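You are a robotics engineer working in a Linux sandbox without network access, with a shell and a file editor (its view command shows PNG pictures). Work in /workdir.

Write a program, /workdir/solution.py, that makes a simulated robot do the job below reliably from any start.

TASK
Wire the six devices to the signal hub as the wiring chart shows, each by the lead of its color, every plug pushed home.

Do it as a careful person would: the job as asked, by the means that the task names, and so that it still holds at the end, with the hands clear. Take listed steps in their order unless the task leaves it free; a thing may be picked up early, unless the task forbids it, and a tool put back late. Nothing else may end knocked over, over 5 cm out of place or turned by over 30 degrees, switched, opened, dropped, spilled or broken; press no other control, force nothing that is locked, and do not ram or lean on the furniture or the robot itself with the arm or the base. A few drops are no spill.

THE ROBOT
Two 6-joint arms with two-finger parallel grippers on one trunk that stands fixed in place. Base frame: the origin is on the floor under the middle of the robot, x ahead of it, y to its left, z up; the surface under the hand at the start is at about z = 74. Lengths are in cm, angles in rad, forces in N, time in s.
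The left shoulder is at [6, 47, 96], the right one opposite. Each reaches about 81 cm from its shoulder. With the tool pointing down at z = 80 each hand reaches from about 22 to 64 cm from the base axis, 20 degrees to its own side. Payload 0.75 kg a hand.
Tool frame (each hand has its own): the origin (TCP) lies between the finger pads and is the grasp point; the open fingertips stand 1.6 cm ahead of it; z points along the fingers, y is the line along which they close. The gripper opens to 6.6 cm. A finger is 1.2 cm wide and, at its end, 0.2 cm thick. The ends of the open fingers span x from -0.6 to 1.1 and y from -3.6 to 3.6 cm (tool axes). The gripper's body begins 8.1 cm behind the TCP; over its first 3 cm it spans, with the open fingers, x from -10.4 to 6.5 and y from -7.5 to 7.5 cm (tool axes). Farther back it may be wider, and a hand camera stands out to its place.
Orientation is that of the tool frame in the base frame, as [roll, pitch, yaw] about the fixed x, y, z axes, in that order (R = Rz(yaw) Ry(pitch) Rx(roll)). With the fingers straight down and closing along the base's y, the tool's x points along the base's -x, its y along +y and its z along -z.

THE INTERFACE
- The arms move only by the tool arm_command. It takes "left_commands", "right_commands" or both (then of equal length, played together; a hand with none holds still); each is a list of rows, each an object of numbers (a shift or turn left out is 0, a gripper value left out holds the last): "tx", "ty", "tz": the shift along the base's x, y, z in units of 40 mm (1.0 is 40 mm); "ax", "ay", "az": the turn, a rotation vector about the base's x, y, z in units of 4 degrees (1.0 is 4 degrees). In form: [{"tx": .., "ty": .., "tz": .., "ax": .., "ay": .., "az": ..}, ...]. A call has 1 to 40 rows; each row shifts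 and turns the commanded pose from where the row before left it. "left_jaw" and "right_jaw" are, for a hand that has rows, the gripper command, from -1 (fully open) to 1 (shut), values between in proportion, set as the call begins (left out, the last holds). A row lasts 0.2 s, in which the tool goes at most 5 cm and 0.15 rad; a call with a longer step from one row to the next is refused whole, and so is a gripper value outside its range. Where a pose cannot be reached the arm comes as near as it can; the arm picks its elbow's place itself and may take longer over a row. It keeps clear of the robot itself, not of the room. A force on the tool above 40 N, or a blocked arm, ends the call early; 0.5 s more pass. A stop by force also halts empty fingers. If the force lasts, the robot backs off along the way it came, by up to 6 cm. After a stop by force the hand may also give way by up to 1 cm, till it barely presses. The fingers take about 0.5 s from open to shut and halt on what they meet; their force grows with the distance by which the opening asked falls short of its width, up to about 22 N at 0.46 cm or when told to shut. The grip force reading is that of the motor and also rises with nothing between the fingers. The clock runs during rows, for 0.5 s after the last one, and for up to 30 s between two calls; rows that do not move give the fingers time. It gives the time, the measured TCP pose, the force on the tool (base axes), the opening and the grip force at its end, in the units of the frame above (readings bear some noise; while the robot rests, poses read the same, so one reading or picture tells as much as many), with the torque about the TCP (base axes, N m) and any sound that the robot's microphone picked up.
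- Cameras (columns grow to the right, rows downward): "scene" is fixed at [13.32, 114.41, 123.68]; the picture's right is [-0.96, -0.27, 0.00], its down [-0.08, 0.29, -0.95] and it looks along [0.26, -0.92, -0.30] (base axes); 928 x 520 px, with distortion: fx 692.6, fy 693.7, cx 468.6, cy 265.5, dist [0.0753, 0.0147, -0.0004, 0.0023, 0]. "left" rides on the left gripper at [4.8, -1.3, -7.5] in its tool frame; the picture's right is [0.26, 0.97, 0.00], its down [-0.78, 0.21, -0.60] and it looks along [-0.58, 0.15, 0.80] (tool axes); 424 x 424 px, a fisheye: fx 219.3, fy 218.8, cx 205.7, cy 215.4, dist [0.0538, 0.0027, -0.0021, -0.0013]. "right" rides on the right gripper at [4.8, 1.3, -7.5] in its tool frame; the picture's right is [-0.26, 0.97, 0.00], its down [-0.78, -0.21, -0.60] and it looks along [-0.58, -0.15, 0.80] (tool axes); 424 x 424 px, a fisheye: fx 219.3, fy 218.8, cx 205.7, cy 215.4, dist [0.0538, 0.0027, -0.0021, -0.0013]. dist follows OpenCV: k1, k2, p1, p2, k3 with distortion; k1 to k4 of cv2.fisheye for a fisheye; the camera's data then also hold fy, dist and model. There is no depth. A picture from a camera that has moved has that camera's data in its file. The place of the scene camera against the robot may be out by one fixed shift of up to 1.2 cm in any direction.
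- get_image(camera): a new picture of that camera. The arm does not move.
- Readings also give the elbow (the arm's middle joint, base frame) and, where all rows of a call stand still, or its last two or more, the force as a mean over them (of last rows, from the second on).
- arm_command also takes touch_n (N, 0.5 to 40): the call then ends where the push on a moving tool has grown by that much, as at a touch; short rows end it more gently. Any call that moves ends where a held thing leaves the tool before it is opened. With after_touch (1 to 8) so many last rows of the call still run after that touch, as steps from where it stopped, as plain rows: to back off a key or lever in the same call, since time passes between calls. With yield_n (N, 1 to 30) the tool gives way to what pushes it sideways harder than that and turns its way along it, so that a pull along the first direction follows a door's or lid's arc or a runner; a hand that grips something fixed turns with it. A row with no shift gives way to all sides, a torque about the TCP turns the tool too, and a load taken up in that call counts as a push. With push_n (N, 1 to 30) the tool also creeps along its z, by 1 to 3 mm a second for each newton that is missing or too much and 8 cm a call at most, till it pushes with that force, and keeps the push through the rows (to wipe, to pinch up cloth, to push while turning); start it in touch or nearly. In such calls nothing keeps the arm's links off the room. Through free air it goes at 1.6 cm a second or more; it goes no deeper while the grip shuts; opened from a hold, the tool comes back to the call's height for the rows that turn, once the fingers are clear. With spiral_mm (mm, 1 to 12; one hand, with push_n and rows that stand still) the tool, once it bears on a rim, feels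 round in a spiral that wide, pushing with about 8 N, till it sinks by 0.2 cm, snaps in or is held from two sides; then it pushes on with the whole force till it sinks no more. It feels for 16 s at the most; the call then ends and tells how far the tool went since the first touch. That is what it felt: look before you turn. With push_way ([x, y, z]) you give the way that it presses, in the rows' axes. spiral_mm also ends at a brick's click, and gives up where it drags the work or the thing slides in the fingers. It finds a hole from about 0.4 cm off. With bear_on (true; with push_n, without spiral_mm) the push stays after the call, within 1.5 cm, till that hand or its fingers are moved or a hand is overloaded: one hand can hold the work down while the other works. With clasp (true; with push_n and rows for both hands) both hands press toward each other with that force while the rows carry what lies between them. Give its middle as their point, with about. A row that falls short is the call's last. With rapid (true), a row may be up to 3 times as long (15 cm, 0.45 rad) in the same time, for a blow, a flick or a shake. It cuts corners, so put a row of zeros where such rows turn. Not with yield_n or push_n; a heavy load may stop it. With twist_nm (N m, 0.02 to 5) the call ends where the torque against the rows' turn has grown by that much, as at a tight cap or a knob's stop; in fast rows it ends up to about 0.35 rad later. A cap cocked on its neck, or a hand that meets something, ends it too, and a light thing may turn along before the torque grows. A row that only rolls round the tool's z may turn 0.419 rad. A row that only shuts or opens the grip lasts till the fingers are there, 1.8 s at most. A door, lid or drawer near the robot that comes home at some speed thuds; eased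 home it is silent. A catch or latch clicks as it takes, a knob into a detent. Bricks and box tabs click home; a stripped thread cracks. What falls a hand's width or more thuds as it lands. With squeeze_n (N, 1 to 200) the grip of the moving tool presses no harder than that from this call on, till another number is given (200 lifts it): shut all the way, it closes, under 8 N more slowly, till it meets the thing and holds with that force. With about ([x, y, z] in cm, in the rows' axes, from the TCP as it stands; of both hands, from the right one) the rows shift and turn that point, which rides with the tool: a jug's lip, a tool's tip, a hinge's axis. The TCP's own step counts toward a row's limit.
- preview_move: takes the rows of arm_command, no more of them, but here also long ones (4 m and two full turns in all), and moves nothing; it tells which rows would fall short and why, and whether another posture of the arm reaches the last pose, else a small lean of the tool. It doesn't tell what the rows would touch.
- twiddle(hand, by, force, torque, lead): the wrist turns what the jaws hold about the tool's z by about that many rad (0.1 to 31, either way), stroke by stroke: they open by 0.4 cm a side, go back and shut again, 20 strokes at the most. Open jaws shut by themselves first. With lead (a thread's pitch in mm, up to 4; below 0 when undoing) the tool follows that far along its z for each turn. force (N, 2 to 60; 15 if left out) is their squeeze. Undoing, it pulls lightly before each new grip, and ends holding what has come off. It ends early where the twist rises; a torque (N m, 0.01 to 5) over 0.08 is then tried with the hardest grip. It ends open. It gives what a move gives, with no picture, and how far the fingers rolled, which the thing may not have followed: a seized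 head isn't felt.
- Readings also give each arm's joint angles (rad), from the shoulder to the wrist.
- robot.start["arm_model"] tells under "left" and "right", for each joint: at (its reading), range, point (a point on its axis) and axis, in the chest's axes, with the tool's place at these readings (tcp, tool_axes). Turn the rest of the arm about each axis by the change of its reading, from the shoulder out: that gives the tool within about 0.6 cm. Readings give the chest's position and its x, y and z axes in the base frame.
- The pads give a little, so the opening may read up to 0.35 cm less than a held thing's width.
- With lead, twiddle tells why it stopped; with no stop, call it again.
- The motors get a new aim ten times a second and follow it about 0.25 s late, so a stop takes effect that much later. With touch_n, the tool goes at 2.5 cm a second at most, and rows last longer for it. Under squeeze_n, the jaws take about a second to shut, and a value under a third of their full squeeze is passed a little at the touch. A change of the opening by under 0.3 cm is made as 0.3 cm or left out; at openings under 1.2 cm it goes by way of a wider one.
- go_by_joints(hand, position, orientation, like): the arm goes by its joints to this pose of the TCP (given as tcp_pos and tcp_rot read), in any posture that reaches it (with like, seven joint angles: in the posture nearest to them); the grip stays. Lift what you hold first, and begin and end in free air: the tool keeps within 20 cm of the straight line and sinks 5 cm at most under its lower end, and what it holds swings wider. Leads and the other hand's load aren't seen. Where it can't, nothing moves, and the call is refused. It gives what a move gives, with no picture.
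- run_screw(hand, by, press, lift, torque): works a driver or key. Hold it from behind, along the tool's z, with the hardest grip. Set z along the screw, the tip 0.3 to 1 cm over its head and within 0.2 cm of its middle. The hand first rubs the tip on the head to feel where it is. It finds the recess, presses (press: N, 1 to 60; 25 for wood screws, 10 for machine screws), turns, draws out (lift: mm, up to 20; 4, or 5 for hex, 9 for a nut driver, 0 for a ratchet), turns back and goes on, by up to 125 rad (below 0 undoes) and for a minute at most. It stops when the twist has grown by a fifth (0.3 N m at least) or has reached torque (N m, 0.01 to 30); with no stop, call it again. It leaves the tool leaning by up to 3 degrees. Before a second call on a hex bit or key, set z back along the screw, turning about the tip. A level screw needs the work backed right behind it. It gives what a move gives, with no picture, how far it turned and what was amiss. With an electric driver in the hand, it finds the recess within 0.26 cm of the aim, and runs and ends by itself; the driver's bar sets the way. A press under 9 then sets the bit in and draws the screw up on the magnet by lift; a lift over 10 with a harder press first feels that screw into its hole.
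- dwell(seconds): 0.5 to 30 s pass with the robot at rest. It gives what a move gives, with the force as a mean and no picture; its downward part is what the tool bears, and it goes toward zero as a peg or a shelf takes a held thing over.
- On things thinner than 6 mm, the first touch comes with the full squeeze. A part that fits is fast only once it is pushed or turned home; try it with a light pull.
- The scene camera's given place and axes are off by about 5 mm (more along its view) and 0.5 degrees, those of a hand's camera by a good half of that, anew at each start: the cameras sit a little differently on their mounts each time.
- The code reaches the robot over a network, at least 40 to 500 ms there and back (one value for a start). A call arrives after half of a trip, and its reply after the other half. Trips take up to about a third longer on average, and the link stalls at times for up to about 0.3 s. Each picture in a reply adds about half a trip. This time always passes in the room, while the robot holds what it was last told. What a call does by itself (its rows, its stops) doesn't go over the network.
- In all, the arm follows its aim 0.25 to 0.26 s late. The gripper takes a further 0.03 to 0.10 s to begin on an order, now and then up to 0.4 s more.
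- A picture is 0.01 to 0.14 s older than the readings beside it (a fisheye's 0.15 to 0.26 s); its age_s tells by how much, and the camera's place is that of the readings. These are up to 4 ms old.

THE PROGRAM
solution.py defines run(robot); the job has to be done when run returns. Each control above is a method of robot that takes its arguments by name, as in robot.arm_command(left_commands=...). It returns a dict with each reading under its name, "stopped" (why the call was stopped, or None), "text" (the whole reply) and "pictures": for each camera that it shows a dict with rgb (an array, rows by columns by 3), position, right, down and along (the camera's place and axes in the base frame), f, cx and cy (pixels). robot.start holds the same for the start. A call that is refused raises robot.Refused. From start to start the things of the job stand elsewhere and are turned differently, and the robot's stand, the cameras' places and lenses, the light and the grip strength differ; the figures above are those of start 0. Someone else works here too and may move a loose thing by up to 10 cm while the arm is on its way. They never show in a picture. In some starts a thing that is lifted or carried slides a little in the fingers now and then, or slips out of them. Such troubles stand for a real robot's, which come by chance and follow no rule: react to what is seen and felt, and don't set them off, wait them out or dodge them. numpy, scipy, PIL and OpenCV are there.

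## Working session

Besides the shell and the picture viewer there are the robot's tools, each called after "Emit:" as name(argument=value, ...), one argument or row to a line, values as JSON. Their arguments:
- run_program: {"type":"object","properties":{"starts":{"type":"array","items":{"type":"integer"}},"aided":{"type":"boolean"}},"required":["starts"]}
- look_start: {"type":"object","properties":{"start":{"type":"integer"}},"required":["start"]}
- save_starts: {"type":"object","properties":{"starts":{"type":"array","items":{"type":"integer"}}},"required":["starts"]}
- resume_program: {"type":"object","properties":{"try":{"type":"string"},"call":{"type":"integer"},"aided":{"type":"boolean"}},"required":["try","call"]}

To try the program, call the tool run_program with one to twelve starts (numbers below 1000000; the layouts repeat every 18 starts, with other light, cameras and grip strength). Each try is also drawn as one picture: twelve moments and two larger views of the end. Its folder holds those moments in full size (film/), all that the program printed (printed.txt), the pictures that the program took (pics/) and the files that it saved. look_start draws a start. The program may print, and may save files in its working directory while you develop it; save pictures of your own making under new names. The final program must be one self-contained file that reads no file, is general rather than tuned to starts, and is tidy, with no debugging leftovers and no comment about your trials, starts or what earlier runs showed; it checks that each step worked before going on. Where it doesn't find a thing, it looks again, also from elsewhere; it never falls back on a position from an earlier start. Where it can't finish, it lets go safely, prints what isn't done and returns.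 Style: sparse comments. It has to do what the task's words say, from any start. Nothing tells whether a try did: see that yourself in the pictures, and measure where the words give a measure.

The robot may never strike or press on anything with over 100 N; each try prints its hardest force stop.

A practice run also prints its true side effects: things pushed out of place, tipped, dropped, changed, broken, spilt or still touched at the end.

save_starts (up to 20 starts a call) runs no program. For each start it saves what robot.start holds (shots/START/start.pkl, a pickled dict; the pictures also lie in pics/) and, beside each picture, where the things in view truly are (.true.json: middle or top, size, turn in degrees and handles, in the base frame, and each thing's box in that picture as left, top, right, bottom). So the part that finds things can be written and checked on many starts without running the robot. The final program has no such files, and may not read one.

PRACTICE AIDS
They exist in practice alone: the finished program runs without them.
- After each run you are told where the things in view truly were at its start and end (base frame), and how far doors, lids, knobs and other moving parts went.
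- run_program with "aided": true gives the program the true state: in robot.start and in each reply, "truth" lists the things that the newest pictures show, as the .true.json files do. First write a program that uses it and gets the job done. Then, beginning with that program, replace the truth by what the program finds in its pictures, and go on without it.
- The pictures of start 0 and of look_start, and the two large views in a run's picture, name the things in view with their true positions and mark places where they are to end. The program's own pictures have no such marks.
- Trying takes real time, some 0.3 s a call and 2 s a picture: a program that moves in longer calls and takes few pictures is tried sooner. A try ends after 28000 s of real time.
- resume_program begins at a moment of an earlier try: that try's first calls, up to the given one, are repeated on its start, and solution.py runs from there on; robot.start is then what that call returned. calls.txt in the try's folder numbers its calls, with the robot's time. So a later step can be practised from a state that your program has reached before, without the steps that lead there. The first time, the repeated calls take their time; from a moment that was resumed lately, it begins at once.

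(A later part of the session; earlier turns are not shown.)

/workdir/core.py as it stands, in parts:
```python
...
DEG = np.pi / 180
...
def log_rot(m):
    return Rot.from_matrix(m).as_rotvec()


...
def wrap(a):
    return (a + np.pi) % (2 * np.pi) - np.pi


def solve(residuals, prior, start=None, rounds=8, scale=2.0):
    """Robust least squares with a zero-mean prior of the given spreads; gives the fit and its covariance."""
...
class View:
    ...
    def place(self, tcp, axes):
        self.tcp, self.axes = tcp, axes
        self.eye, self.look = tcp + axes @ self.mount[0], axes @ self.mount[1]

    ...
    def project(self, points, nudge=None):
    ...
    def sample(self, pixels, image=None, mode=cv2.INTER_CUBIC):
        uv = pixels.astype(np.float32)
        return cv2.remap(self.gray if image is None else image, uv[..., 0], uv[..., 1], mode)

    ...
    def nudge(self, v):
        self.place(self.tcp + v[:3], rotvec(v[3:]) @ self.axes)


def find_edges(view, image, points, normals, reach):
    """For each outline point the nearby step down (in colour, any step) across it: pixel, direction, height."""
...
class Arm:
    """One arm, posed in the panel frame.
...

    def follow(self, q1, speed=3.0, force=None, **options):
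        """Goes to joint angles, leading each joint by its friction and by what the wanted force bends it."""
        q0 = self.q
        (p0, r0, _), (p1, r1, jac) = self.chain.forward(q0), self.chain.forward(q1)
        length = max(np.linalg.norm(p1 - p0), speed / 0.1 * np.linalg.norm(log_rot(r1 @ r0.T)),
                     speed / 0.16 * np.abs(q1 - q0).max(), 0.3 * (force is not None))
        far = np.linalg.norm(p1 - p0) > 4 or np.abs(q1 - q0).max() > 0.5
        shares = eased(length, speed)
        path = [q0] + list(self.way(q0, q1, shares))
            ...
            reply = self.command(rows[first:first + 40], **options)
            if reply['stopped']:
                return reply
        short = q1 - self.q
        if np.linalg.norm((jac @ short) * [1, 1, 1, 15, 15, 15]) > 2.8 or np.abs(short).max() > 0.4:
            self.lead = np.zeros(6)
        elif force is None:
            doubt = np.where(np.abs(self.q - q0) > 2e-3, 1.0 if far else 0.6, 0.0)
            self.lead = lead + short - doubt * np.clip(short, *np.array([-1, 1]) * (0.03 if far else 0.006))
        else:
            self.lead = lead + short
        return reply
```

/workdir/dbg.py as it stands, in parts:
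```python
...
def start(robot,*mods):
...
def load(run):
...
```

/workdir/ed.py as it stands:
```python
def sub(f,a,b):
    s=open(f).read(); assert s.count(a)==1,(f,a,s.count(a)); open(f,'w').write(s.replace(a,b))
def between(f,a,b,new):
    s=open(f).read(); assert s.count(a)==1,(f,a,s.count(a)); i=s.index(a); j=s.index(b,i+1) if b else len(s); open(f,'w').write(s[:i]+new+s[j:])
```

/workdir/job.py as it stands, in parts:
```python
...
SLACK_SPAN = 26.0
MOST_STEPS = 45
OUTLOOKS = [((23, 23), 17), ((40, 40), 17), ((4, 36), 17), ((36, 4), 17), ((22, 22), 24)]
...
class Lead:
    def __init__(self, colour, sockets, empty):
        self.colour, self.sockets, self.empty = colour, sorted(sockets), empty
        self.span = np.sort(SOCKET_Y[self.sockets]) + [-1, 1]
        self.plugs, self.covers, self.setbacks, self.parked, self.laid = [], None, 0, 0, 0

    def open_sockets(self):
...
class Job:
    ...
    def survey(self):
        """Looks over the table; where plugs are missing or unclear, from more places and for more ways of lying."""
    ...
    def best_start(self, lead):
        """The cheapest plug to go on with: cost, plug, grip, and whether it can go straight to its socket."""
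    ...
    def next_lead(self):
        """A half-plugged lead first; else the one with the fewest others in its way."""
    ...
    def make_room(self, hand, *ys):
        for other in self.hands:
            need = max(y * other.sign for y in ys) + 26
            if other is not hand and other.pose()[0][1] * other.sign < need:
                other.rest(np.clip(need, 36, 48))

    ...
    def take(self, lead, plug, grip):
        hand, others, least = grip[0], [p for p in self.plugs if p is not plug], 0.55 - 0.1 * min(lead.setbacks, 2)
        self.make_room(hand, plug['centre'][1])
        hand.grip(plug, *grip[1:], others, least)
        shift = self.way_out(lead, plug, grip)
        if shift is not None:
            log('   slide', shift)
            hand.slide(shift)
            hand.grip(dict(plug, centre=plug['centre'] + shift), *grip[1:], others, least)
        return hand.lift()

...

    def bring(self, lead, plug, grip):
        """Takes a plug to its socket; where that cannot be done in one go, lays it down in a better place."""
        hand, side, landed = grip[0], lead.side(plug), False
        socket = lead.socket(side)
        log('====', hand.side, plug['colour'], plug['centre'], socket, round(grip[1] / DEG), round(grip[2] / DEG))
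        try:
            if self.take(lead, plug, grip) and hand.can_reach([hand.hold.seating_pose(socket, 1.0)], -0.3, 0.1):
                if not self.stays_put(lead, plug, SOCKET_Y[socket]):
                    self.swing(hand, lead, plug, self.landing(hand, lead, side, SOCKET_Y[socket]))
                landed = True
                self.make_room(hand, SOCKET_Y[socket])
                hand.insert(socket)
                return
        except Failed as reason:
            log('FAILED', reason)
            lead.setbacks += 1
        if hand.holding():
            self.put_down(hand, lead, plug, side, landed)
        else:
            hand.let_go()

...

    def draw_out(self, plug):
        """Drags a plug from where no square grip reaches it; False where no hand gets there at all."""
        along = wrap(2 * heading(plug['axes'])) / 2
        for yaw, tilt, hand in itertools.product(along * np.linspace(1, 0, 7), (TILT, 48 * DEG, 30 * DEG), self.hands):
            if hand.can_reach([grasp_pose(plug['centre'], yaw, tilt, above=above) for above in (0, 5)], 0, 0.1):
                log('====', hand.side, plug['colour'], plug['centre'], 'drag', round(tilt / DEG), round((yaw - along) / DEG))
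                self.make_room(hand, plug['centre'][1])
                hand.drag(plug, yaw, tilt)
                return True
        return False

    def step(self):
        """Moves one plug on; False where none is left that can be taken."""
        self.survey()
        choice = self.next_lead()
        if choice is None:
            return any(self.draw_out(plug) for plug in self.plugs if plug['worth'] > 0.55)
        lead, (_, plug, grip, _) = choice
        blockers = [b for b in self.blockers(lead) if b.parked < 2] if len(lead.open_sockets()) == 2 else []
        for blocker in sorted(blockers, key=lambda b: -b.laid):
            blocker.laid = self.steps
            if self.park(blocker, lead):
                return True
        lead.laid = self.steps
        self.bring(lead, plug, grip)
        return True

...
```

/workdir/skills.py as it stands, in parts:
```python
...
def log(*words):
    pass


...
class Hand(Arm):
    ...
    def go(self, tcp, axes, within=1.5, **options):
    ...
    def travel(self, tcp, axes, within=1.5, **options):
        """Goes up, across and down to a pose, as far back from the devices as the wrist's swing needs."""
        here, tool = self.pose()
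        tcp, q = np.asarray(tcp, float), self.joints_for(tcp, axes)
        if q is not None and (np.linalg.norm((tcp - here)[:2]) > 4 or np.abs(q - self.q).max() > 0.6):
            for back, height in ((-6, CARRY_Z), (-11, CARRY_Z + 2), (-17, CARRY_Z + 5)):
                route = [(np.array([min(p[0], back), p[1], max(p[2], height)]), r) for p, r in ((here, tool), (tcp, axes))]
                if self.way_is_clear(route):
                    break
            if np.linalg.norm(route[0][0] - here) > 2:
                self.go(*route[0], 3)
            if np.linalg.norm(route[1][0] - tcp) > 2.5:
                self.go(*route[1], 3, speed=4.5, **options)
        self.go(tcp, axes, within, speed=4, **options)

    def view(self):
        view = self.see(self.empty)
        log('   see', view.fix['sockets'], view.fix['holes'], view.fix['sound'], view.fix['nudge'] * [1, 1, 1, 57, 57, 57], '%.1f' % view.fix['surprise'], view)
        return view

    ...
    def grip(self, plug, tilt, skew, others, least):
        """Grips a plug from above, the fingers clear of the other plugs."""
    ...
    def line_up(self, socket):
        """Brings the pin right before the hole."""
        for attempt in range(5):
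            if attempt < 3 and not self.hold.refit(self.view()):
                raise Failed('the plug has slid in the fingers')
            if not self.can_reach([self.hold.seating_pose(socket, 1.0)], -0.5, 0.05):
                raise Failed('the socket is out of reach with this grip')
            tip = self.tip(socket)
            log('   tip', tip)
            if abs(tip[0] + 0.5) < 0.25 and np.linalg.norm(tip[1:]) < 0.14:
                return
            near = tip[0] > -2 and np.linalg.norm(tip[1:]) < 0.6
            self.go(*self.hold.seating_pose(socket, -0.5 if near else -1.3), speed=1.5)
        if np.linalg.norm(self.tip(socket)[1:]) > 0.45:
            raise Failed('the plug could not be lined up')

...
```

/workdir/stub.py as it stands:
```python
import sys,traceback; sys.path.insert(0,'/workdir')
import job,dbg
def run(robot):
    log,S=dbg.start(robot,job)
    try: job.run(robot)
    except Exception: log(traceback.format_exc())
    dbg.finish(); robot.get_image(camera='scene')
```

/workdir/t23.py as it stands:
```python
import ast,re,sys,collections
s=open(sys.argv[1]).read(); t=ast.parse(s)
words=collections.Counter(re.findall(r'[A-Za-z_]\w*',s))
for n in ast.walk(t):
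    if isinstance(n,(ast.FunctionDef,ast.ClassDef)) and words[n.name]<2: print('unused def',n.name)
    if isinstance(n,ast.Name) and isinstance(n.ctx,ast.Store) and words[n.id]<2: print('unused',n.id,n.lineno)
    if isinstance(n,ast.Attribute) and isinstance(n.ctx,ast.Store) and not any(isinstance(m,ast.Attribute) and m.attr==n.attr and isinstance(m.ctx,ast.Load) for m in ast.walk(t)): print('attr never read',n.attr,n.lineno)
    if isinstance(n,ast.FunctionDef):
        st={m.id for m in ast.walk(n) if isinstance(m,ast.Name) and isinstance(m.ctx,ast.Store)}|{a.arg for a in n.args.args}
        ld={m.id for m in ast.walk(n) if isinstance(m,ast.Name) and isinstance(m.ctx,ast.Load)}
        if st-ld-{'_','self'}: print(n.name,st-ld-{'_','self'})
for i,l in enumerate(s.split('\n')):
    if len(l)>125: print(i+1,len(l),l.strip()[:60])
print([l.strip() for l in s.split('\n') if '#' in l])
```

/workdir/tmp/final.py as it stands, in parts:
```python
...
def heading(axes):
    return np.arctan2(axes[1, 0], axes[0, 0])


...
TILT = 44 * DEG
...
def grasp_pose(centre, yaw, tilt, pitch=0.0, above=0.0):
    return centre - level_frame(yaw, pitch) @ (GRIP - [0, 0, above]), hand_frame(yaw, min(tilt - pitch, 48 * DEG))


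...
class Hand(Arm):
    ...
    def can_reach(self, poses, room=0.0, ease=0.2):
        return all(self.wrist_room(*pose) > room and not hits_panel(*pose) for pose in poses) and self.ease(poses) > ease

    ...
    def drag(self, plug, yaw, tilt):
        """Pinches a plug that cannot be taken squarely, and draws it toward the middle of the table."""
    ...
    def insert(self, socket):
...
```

Emit:
save_starts(
  starts=[1040,1041,1042,1043,1044,1045,1046,1047,1048,1049,1050,1051,1052,1053,1054,1055,1056,1057,1058,1059],
)

```text
shots/1040: start.pkl, pics/000_scene.true.json, pics/000_right.true.json, pics/000_left.true.json
shots/1041: start.pkl, pics/000_scene.true.json, pics/000_right.true.json, pics/000_left.true.json
shots/1042: start.pkl, pics/000_scene.true.json, pics/000_right.true.json, pics/000_left.true.json
shots/1043: start.pkl, pics/000_scene.true.json, pics/000_right.true.json, pics/000_left.true.json
shots/1044: start.pkl, pics/000_scene.true.json, pics/000_right.true.json, pics/000_left.true.json
shots/1045: start.pkl, pics/000_scene.true.json, pics/000_right.true.json, pics/000_left.true.json
shots/1046: start.pkl, pics/000_scene.true.json, pics/000_right.true.json, pics/000_left.true.json
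shots/1047: start.pkl, pics/000_scene.true.json, pics/000_right.true.json, pics/000_left.true.json
shots/1048: start.pkl, pics/000_scene.true.json, pics/000_right.true.json, pics/000_left.true.json
shots/1049: start.pkl, pics/000_scene.true.json, pics/000_right.true.json, pics/000_left.true.json
shots/1050: start.pkl, pics/000_scene.true.json, pics/000_right.true.json, pics/000_left.true.json
shots/1051: start.pkl, pics/000_scene.true.json, pics/000_right.true.json, pics/000_left.true.json
shots/1052: start.pkl, pics/000_scene.true.json, pics/000_right.true.json, pics/000_left.true.json
shots/1053: start.pkl, pics/000_scene.true.json, pics/000_right.true.json, pics/000_left.true.json
shots/1054: start.pkl, pics/000_scene.true.json, pics/000_right.true.json, pics/000_left.true.json
shots/1055: start.pkl, pics/000_scene.true.json, pics/000_right.true.json, pics/000_left.true.json
shots/1056: start.pkl, pics/000_scene.true.json, pics/000_right.true.json, pics/000_left.true.json
shots/1057: start.pkl, pics/000_scene.true.json, pics/000_right.true.json, pics/000_left.true.json
shots/1058: start.pkl, pics/000_scene.true.json, pics/000_right.true.json, pics/000_left.true.json
shots/1059: start.pkl, pics/000_scene.true.json, pics/000_right.true.json, pics/000_left.true.json
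```

```bash
cd /workdir && cp core.py tmp/core_old.py && cat > /tmp/p.py <<'E'
from ed import *
between('core.py',"    image, start, fits = -60","def face_grid","""    image, start, fits = -60 * np.log(view.gray + 15), (view.tcp, view.axes), []
    normals = np.cross(ahead - points, points - view.eye)
    normals *= np.sign(((points - inner) * normals).sum(1))[:, None] / np.linalg.norm(normals, axis=1)[:, None]
    shifts = np.array(list(itertools.product(np.linspace(-1.3, 1.3, 23), repeat=3)))
    inside, outside = (view.sample(view.project(points + s * normals - shifts[:, None]), image, cv2.INTER_LINEAR)
                       for s in (-0.1, 0.1))
    for guess in shifts[np.argsort(np.tanh((outside - inside) / 20).mean(1))[:4]]:
        x = np.r_[guess, 0, 0, 0]
        for reach in (5, 3, 2, 1.5):
            view.nudge(x)
            edges, way, height = find_edges(view, image, points, normals, reach)
            view.place(*start)
            weight = np.clip(height / 15, 0, 1)
            x, _ = solve(lambda v: ((view.project(points, v) - edges) * way).sum(1) * weight / (0.2 * reach),
                         [0.3] * 3 + [0.004] * 3, x, rounds=4, scale=1)
        fits.append((np.mean((np.abs(((view.project(points, x) - edges) * way).sum(1)) < 0.5) & (weight > 0.3)), x))
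    share, x = max(fits, key=lambda f: f[0])
    view.nudge(x)
    mount = start[1].T @ (view.eye - start[0]), start[1].T @ view.look
    view.place(*start)
    return mount, share


""")
E
PYTHONPATH=. python3 /tmp/p.py; cat > t25.py <<'E'
import pickle,glob,sys,time,os,importlib.util
import numpy as np, core
sp=importlib.util.spec_from_file_location('oldc','tmp/core_old.py'); old=importlib.util.module_from_spec(sp); sp.loader.exec_module(old)
np.set_printoptions(precision=2,suppress=True,linewidth=200)
rows=[]
for S in sorted(map(int,os.listdir('shots'))):
    st=pickle.load(open(f'shots/{S}/start.pkl','rb'))
    class R: start=st
    for side in ('left','right'):
        t=time.time(); a=core.Arm(R,side); t=time.time()-t; b=old.Arm(R,side)
        d=a.mount[0]-a.given_mount[0]; rows.append([a.mount_share,b.mount_share,*d,t])
        if min(a.mount_share,b.mount_share)<0.88 or np.linalg.norm(a.mount[0]-b.mount[0])>0.03: print(S,side,'new %.2f old %.2f'%(a.mount_share,b.mount_share),d,a.mount[0]-b.mount[0],core.log_rot(a.mount[1]@a.given_mount[1].T)/core.DEG)
rows=np.array(rows); print(len(rows),rows.mean(0),rows.min(0),rows.max(0))
E
python3 t25.py
```

```text
5 right new 0.88 old 0.88 [ 0.11  0.14 -0.49] [ 0. -0. -0.] [-0.15 -0.08 -0.05]
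68 right new 0.98 old 0.53 [-0.67  0.29  1.05] [-0.43  0.27  1.28] [-0.33  0.04  0.09]
1005 right new 0.82 old 0.80 [ 0.64  0.14 -0.45] [ 0. -0. -0.] [-0.03  0.37 -0.19]
1018 right new 0.88 old 0.88 [-0.14 -0.17  0.15] [ 0. -0.  0.] [-0.08  0.09  0.23]
1049 right new 0.82 old 0.82 [ 0.24 -0.32  0.19] [ 0. -0.  0.] [-0.14  0.4   0.15]
1050 right new 0.85 old 0.85 [ 0.21 -0.21 -0.11] [-0.  0.  0.] [-0.18 -0.05  0.23]
170 [ 0.97  0.96 -0.05  0.01  0.06  0.15] [ 0.82  0.53 -0.69 -0.58 -0.8   0.13] [1.   1.   0.64 0.5  1.05 0.2 ]
```

```bash
cd /workdir && cat > /tmp/p.py <<'E'
from ed import *
sub('core.py',"np.linspace(-1.3, 1.3, 23)","np.linspace(-1.5, 1.5, 27)")
sub('job.py',"MOST_STEPS = 45","MOST_STEPS = 65")
sub('job.py',"def bring(self, lead, plug, grip):","def bring(self, lead, plug, grip, direct):")
sub('job.py',"""                hand.insert(socket)
                return
""","""                hand.insert(socket)
                return
            lead.setbacks += direct
""")
between('job.py',"    def draw_out(self, plug):","        blockers = [b for b","""    def draw_out(self, lead):
        \"\"\"Drags a plug from where no square grip reaches it; False where no hand gets there at all.\"\"\"
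        for plug in (p for p in lead.plugs if p['worth'] > 0.55):
            along = wrap(2 * heading(plug['axes'])) / 2
            for yaw, tilt, hand in itertools.product(along * np.linspace(1, 0, 7), (TILT, 48 * DEG, 30 * DEG), self.hands):
                if hand.can_reach([grasp_pose(plug['centre'], yaw, tilt, above=above) for above in (0, 5)], 0, 0.1):
                    log('====', hand.side, plug['colour'], plug['centre'], 'drag', round(tilt / DEG), round((yaw - along) / DEG))
                    lead.setbacks += 1
                    self.make_room(hand, plug['centre'][1])
                    hand.drag(plug, yaw, tilt)
                    return True
        return False

    def step(self):
        \"\"\"Moves one plug on; False where none is left that can be taken.\"\"\"
        self.survey()
        choice = self.next_lead()
        for lead in self.leads:
            if (choice is None or lead.setbacks < 2) and not self.best_start(lead) and self.draw_out(lead):
                return True
        if choice is None:
            return False
        lead, (_, plug, grip, direct) = choice
""")
sub('job.py',"self.bring(lead, plug, grip)","self.bring(lead, plug, grip, direct)")
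E
PYTHONPATH=. python3 /tmp/p.py; python3 build.py tmp/final.py; python3 t23.py tmp/final.py | head -3 | cut -c1-100; grep -h -B3 "could not be lined\|slid in the\|is out of reach" runs/033_start6[0-79]/log.txt runs/033_start7*/log.txt | grep -v "   go\|   see" | cut -c1-110 | head -50
```

```text
1664 lines; long: [] 
unused def run
["# Panel frame: x into the sockets' face, y along the row to the left, z up from the socket row.", 
   hold 0.58 35 [ 0.69 -0.02 -1.24] [ 0.01 -0.99  1.46] 0
FAILED the plug has slid in the fingers
--
   hold 0.52 35 [ 0.81 -0.03 -1.57] [0.03 4.72 0.55] 0
FAILED the plug has slid in the fingers
--
   tip [-0.72 -0.    1.19]
FAILED the plug could not be lined up
--
   tip [-0.49 -1.19 -0.01]
FAILED the plug could not be lined up
--
   tip [-1.43 -0.63  0.02]
FAILED the plug could not be lined up
--
   spot [  0.42 -38.6   -3.77] 29 0 1 0.98 0.95 4
FAILED the plug is out of reach
--
   spot [  0.43 -38.62  -3.8 ] 28 0 -1 1.00 1.00 4
FAILED the plug is out of reach
--
   spot [  0.41 -38.62  -3.79] 29 0 0 0.94 0.94 4
FAILED the plug is out of reach
```

```bash
cd /workdir && grep -l "could not be lined" runs/033*/log.txt; grep -l "plug is out of reach" runs/033*/log.txt; for f in $(grep -l "could not be lined" runs/033_start6[0-79]/log.txt runs/033_start7*/log.txt); do grep -B17 "could not be lined" $f | grep -v "   see" | cut -c1-125; done | head -44; grep -A1 start70 tmp/rep.txt | tail -1 | cut -c1-900
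```

```text
runs/033_start63/log.txt
runs/033_start66/log.txt
runs/033_start67/log.txt
runs/033_start68/log.txt
runs/033_start68/log.txt
runs/033_start70/log.txt
   go right [-5.58 -1.07  1.09] miss 1.58 [-0.6   0.73  1.23] [1. 1. 1.]  
   hold 0.92 3 [ 0.52 -0.04 -1.73] [-0.06 -6.67  0.22] 0
   tip [-1.91 -0.24 -0.58]
   go right [-4.27 -1.66  1.78] miss 1.28 [-0.86  0.73  1.5 ] [2. 2. 0.]  
   hold 0.96 3 [ 0.49 -0.03 -1.72] [-0.07 -6.62  0.33] 0
   tip [-0.69 -0.96  0.48]
   go right [-4.24 -1.67  1.76] miss 1.30 [-0.86  0.74  1.5 ] [-4. -7.  2.]  
   hold 0.96 3 [ 0.48 -0.03 -1.71] [-0.07 -6.43  0.3 ] 0
   tip [-0.63 -0.73  0.8 ]
   go right [-4.24 -1.67  1.75] miss 1.32 [-0.86  0.74  1.5 ] [-5. -6.  2.]  
   tip [-0.62 -0.45  0.96]
   go right [-4.24 -1.67  1.75] miss 1.39 [-0.87  0.74  1.52] [-2. -4.  2.]  
   tip [-0.72 -0.    1.19]
   go right [-4.24 -1.67  1.75] miss 0.65 [-0.87  0.73  1.52] [2. 2. 1.]  
FAILED the plug could not be lined up
   tip [-1.   -1.86 -0.78]
   go right [ -4.68 -16.47   1.51] miss 2.41 [-1.7   0.54  2.19] [-1. -2.  5.]  
   go right [ -4.68 -16.47   1.51] miss 2.03 [-1.7   0.54  2.2 ] [-1. -2.  2.]  
   hold 0.95 3 [ 0.54 -0.03 -1.53] [0.03 0.88 0.  ] 0
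   tip [-0.39 -1.62 -0.03]
   go right [ -4.6  -16.47   1.53] miss 1.90 [-1.65  0.54  2.15] [-0. -2. -6.]  
   go right [ -4.6  -16.47   1.53] miss 1.76 [-1.67  0.54  2.17] [ 5.  5. -4.]  
   hold 1.00 3 [ 0.58 -0.04 -1.54] [0.03 1.   0.2 ] 0
   tip [-0.14 -1.22  0.28]
   go right [ -4.64 -16.46   1.53] miss 1.82 [-1.65  0.54  2.15] [ 5.  4. -5.]  
   go right [ -4.64 -16.46   1.53] miss 1.84 [-1.67  0.54  2.18] [ 0. -0.  2.]  
   tip [-0.31 -1.46  0.06]
   go right [ -4.64 -16.46   1.53] miss 1.49 [-1.67  0.54  2.17] [ 5.  4. -6.]  
   tip [-0.49 -1.19 -0.01]
   go right [ -4.64 -16.46   1.53] miss 1.41 [-1.67  0.54  2.17] [ 5.  3. -6.]  
FAILED the plug could not be lined up
   go right [-7.13 -1.68  1.06] miss 0.84 [-0.68  0.76  1.53] [-1. -2.  2.]  
   hold 0.96 3 [ 1.2  -0.03 -0.87] [ -0.04 -11.77   0.34] 0
   tip [-3.76 -0.72  0.27]
   go right [-4.95 -1.67  1.09] miss 0.66 [-0.61  0.78  1.44] [-6. -8.  2.]  
   hold 0.91 3 [ 1.23 -0.03 -0.87] [ -0.04 -11.95   0.35] 0
   tip [-1.18 -0.58  0.07]
   go right [-4.18 -1.66  1.11] miss 0.73 [-0.6   0.78  1.41] [-6. -9.  3.]  
   hold 0.91 3 [ 1.26 -0.04 -0.89] [ -0.05 -12.39   0.46] 0
   tip [-0.49 -0.67  0.08]
   go right [-4.99 -1.65  1.14] miss 0.72 [-0.59  0.78  1.42] [ 8. 10. -3.]  
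   tip [-1.42 -0.62 -0.21]
   go right [-4.99 -1.65  1.14] miss 0.70 [-0.6   0.78  1.42] [ 8.  9. -5.]  
   tip [-1.43 -0.63  0.02]
chart 0.39 0.56 0.27; r white(-3,10)>park/18 ^-11,-40 lay[-11.-48.5]; l red(-7,16)>2 sp; l red(-4,6)>4; l yellow(-7,-2)>park ^-11,36 lay[-11.45.5]; r black(-10,-24)>park ^-11,-28 lay[-11.-37.5]; r white(-10,-48)>9/18 ^-12,-2 sp; r white(-13,-3)>6; l blue(-4,25)>10 lay[-11.,2.] ^-12,10; r blue(-13,9)>8 ^-12,-22; r blue(-13,-23)>10; r black(-13,-29)>1@34 lay[-11.,9.] ^-16,1; l black(-11,9)>1; r black(-16,1)>5/18; r green(0,-39)>11 !! the plug is out of reach; l yellow(-12,38)>3@34 ^-12,28; l yellow(-12,28)>0; r green(0,-39)>11 !! the plug is out of reach; r green(0,-39)>11 !! the plug is out of reach; r green(-4,-32)>7/9 ^-12,-28; r green(-13,-28)>11; 5:False again 0.25 ok; END set()
```

```bash
cd /workdir && cat > /tmp/p.py <<'E'
from ed import *
between('job.py',"    def draw_out(self, lead):","        blockers = [b for b","""    def draw_out(self, lead, plug):
        \"\"\"Drags a plug from where it cannot be taken; False where no hand gets there at all.\"\"\"
        along = wrap(2 * heading(plug['axes'])) / 2
        for yaw, tilt, hand in itertools.product(along * np.linspace(1, 0, 7), (TILT, 48 * DEG, 30 * DEG), self.hands):
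            if hand.can_reach([grasp_pose(plug['centre'], yaw, tilt, above=above) for above in (0, 5)], 0, 0.1):
                log('====', hand.side, plug['colour'], plug['centre'], 'drag', round(tilt / DEG), round((yaw - along) / DEG))
                lead.setbacks += 1
                lead.misses = 0
                self.make_room(hand, plug['centre'][1])
                hand.drag(plug, yaw, tilt)
                return True
        return False

    def step(self):
        \"\"\"Moves one plug on; False where none is left that can be taken.\"\"\"
        self.survey()
        choice = self.next_lead()
        stuck = [lead for lead in self.leads if (choice is None or lead.setbacks < 2) and not self.best_start(lead)]
        if any(self.draw_out(lead, plug) for lead in stuck for plug in lead.plugs if plug['worth'] > 0.55):
            return True
        if choice is None:
            return False
        lead, (_, plug, grip, direct) = choice
        if lead.misses >= 2 and self.draw_out(lead, plug):
            return True
""")
sub('job.py',"""        self.plugs, self.covers, self.setbacks, self.parked, self.laid = [], None, 0, 0, 0
""","""        self.plugs, self.covers = [], None
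        self.setbacks = self.misses = self.parked = self.laid = 0
""")
sub('job.py',"""        hand.grip(plug, *grip[1:], others, least)
        shift =""","""        lead.misses += 1
        hand.grip(plug, *grip[1:], others, least)
        lead.misses = 0
        shift =""")
E
PYTHONPATH=. python3 /tmp/p.py; for s in 63 66 67; do grep -B42 "could not be lined" runs/033_start$s/log.txt | grep -v "   see" | cut -c1-125 | head -16; echo; done; python3 - <<'E'
import pickle
h=pickle.load(open('/workdir/runs/033_start66/hands.pkl','rb'))[1]; print(h['chain'].range.round(2).tolist(),h['state'][:6].round(3))
E
```

```text
   hold 0.96 3 [ 0.51 -0.01 -1.65] [ 0.08 -6.91 -1.02] 0
   hoist -43 > -12,-16
   go right [ -9.   -43.14  42.  ] miss 0.56 [-0.03  0.99 -0.  ] [-5.  2. -6.]  snap
   go right [ -9.  -15.7  42. ] miss 0.55 [-0.7   1.27  0.89] [-4. -7. -7.]  snap
   go right [ -4.5 -15.7  42. ] miss 0.13 [-0.63  1.25  0.8 ] [-6. -6. -7.]  snap
   go right [ -4.5 -15.7  36. ] miss 0.38 [-0.69  1.08  0.95] [7. 7. 3.]  snap
   go right [-15.  -12.7  24. ] miss 0.41 [-0.95  0.98  1.52] [3. 4. 2.]  snap
   go left [-17.  36.  17.] miss 0.31 [-0.09  0.99  0.66] [ 5. -5.  1.]  snap
   go right [-6.47 -1.7   5.  ] miss 0.61 [-0.84  0.75  1.49] [-5. -8.  1.]  snap
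   go right [-6.47 -1.7   1.7 ] miss 0.15 [-0.89  0.71  1.55] [-4. -7.  2.]  snap
   hold 1.00 3 [ 0.55  0.   -1.64] [  0.03 -10.95  -0.76] 0
   tip [-3.48 -0.13  0.08]
   go right [-4.18 -1.71  1.71] miss 0.14 [-0.7   0.76  1.33] [-7. -8.  1.]  snap
   hold 1.00 3 [ 0.53 -0.01 -1.67] [  0.01 -11.67  -0.62] 0
   tip [-1.34 -0.01 -0.16]
   go right [-3.34 -1.69  1.74] miss 0.21 [-0.68  0.77  1.31] [-7. -8.  2.]  snap

   go right [-5.22 -2.5  36.84] miss 0.23 [-1.01  1.21  1.15] [ -5. -11.  -5.]  
   go right [-15.   -5.5  24. ] miss 0.72 [-0.95  1.11  1.49] [ 4. 10.  1.]  
   go right [ -6.91 -16.5    5.  ] miss 0.52 [-1.61  0.59  2.16] [1. 1. 3.]  
   go right [ -6.91 -16.5    1.39] miss 0.15 [-1.74  0.6   2.31] [-5. -5.  4.]  
   hold 0.90 3 [ 0.65  0.02 -1.42] [0.01 0.25 0.21] 0
   tip [-3.48 -0.19  0.04]
   go right [ -4.69 -16.51   1.42] miss 0.14 [-1.62  0.53  2.13] [-6. -4.  3.]  
   hold 1.00 3 [ 0.61  0.01 -1.45] [ 0.01 -2.   -0.14] 0
   tip [-1.41  0.06 -0.07]
   go right [ -3.79 -16.51   1.47] miss 0.14 [-1.5   0.49  1.99] [-7. -4.  4.]  
   hold 0.95 3 [ 0.55  0.02 -1.44] [ 0.01 -2.16 -0.32] 0
   tip [-0.64  0.03 -0.18]
   go right [ -3.73 -16.52   1.46] miss 0.21 [-1.49  0.48  1.96] [ 3.  4. -4.]  
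   tip [-0.43  0.17  0.1 ]
   go right [ -3.73 -16.52   1.46] miss 0.11 [-1.5   0.48  1.98] [ 5.  5. -5.]  
   tip [-0.51 -0.11  0.01]

   go right [-11.44 -39.49  -2.36] miss 2.70 [-2.78  0.62  3.07] [-3. -1.  4.]  
   go right [-12.   -39.57   4.05] miss 2.68 [-2.32  0.37  2.61] [ 5. -0. -4.]  
   go right [-17. -23.  17.] miss 1.83 [-0.15  1.08  0.81] [-4. -1. -1.]  
   go right [-17. -23.  17.] miss 1.57 [-0.12  1.05  0.81] [1. 2. 3.]  
SURVEY 2 yel(-11,48,6|1.0) yel(-12,40,0|1.0) blu(-13,34,8|1.0) blu(-12,26,8|1.0) whi(-6,1,58|1.0) whi(-2,-6,65|0.9) gre(-9,-2
   options yellow:12.2 black:14.7 white:5.3 blue:14.7 green:12.1
==== right white [-5.8   0.7  -3.76] 6 34 0
   go left [-17.  36.  17.] miss 0.40 [-0.12  0.97  0.59] [ 5. -6.  1.]  snap
   go right [-6.09  0.23  3.56] miss 1.92 [ 0.3   0.39 -0.36] [-6. -5.  2.]  
   go right [-6.09  0.23  3.56] miss 1.28 [ 0.34  0.38 -0.41] [-6. -5.  3.]  
   spot [-5.93  0.58 -3.61] 59 0 1 0.98 0.95 4
   go right [-6.22  0.11  0.19] miss 1.07 [ 0.42  0.31 -0.5 ] [-3. -3.  4.]  
   spot [-5.92  0.6  -3.66] 59 0 0 1.00 0.92 4
   go right [-6.2   0.13 -2.36] miss 1.02 [ 0.47  0.26 -0.56] [-4. -4.  5.]  
   go right [-6.2   0.13 -2.36] miss 1.01 [ 0.47  0.26 -0.56] [-3. -4.  6.]  
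   shut 1.39 [ 0.2  -0.52 -0.24] 1.4 1.4

[[-3.05, 3.05], [-1.82, 1.22], [0.03, 3.11], [-3.05, 3.05], [-1.83, 2.2], [-3.05, 3.05]] [ 0.003  0.004  0.001  0.068 -0.021  0.023]
```

```bash
cd /workdir && cat > /tmp/p.py <<'E'
from ed import *
sub('core.py',"def follow(self, q1, speed=3.0, force=None, **options):","def follow(self, q1, speed=3.0, force=None, in_air=False, **options):")
sub('core.py',"""(0.03 if far else 0.006))
""","""(0.03 if far else 0.006))
            if in_air:
                self.lead = np.clip(self.lead, -1.5 * band - 0.002, 1.5 * band + 0.002)
""")
sub('skills.py',"self.go(*route[0], 3)","self.go(*route[0], 3, in_air=True)")
sub('skills.py',"self.go(*route[1], 3, speed=4.5, **options)","self.go(*route[1], 3, speed=4.5, in_air=True, **options)")
sub('skills.py',"self.go(tcp, axes, within, speed=4, **options)","self.go(tcp, axes, within, speed=4, in_air=True, **options)")
sub('skills.py',"-0.5 if near else -1.3), speed=1.5)","-0.5 if near else -1.3), speed=1.5, in_air=not near)")
E
PYTHONPATH=. python3 /tmp/p.py; cat > st2.py <<'E'
import sys,glob,re,numpy as np
for run in sys.argv[1:]:
    miss=[];tips=0;seats=0;sp=0;spok=0;fails=0;steps=0;n=0
    for f in glob.glob(f'runs/{run}_start*/log.txt'):
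        if run=='033' and 'start68' in f: continue
        n+=1
        for l in open(f):
            if l.startswith('   go'): miss.append(float(re.search(r'miss (\S+)',l).group(1)))
            tips+=l.startswith('   tip'); seats+=l.startswith('   seat'); fails+=l.startswith('FAILED'); steps+=l.startswith('====')
            if l.startswith('   spiral'): sp+=1; spok+='snap' in l
    miss=np.array(miss); print(run,n,'miss',np.percentile(miss,[50,75,90,97]).round(2),'tips/run %.1f spirals %d ok %d fails %d steps/run %.1f'%(tips/n,sp,spok,fails,steps/n))
E
python3 st2.py 032 033; python3 build.py tmp/final.py; cp stub.py solution.py; rm -rf runs/02[0-6]_start*/views.pkl
```

```text
032 12 miss [0.36 0.56 0.87 1.32] tips/run 53.2 spirals 149 ok 110 fails 8 steps/run 17.7
033 11 miss [0.36 0.56 0.92 1.44] tips/run 53.4 spirals 128 ok 106 fails 9 steps/run 17.8
1671 lines; long: [] 
```

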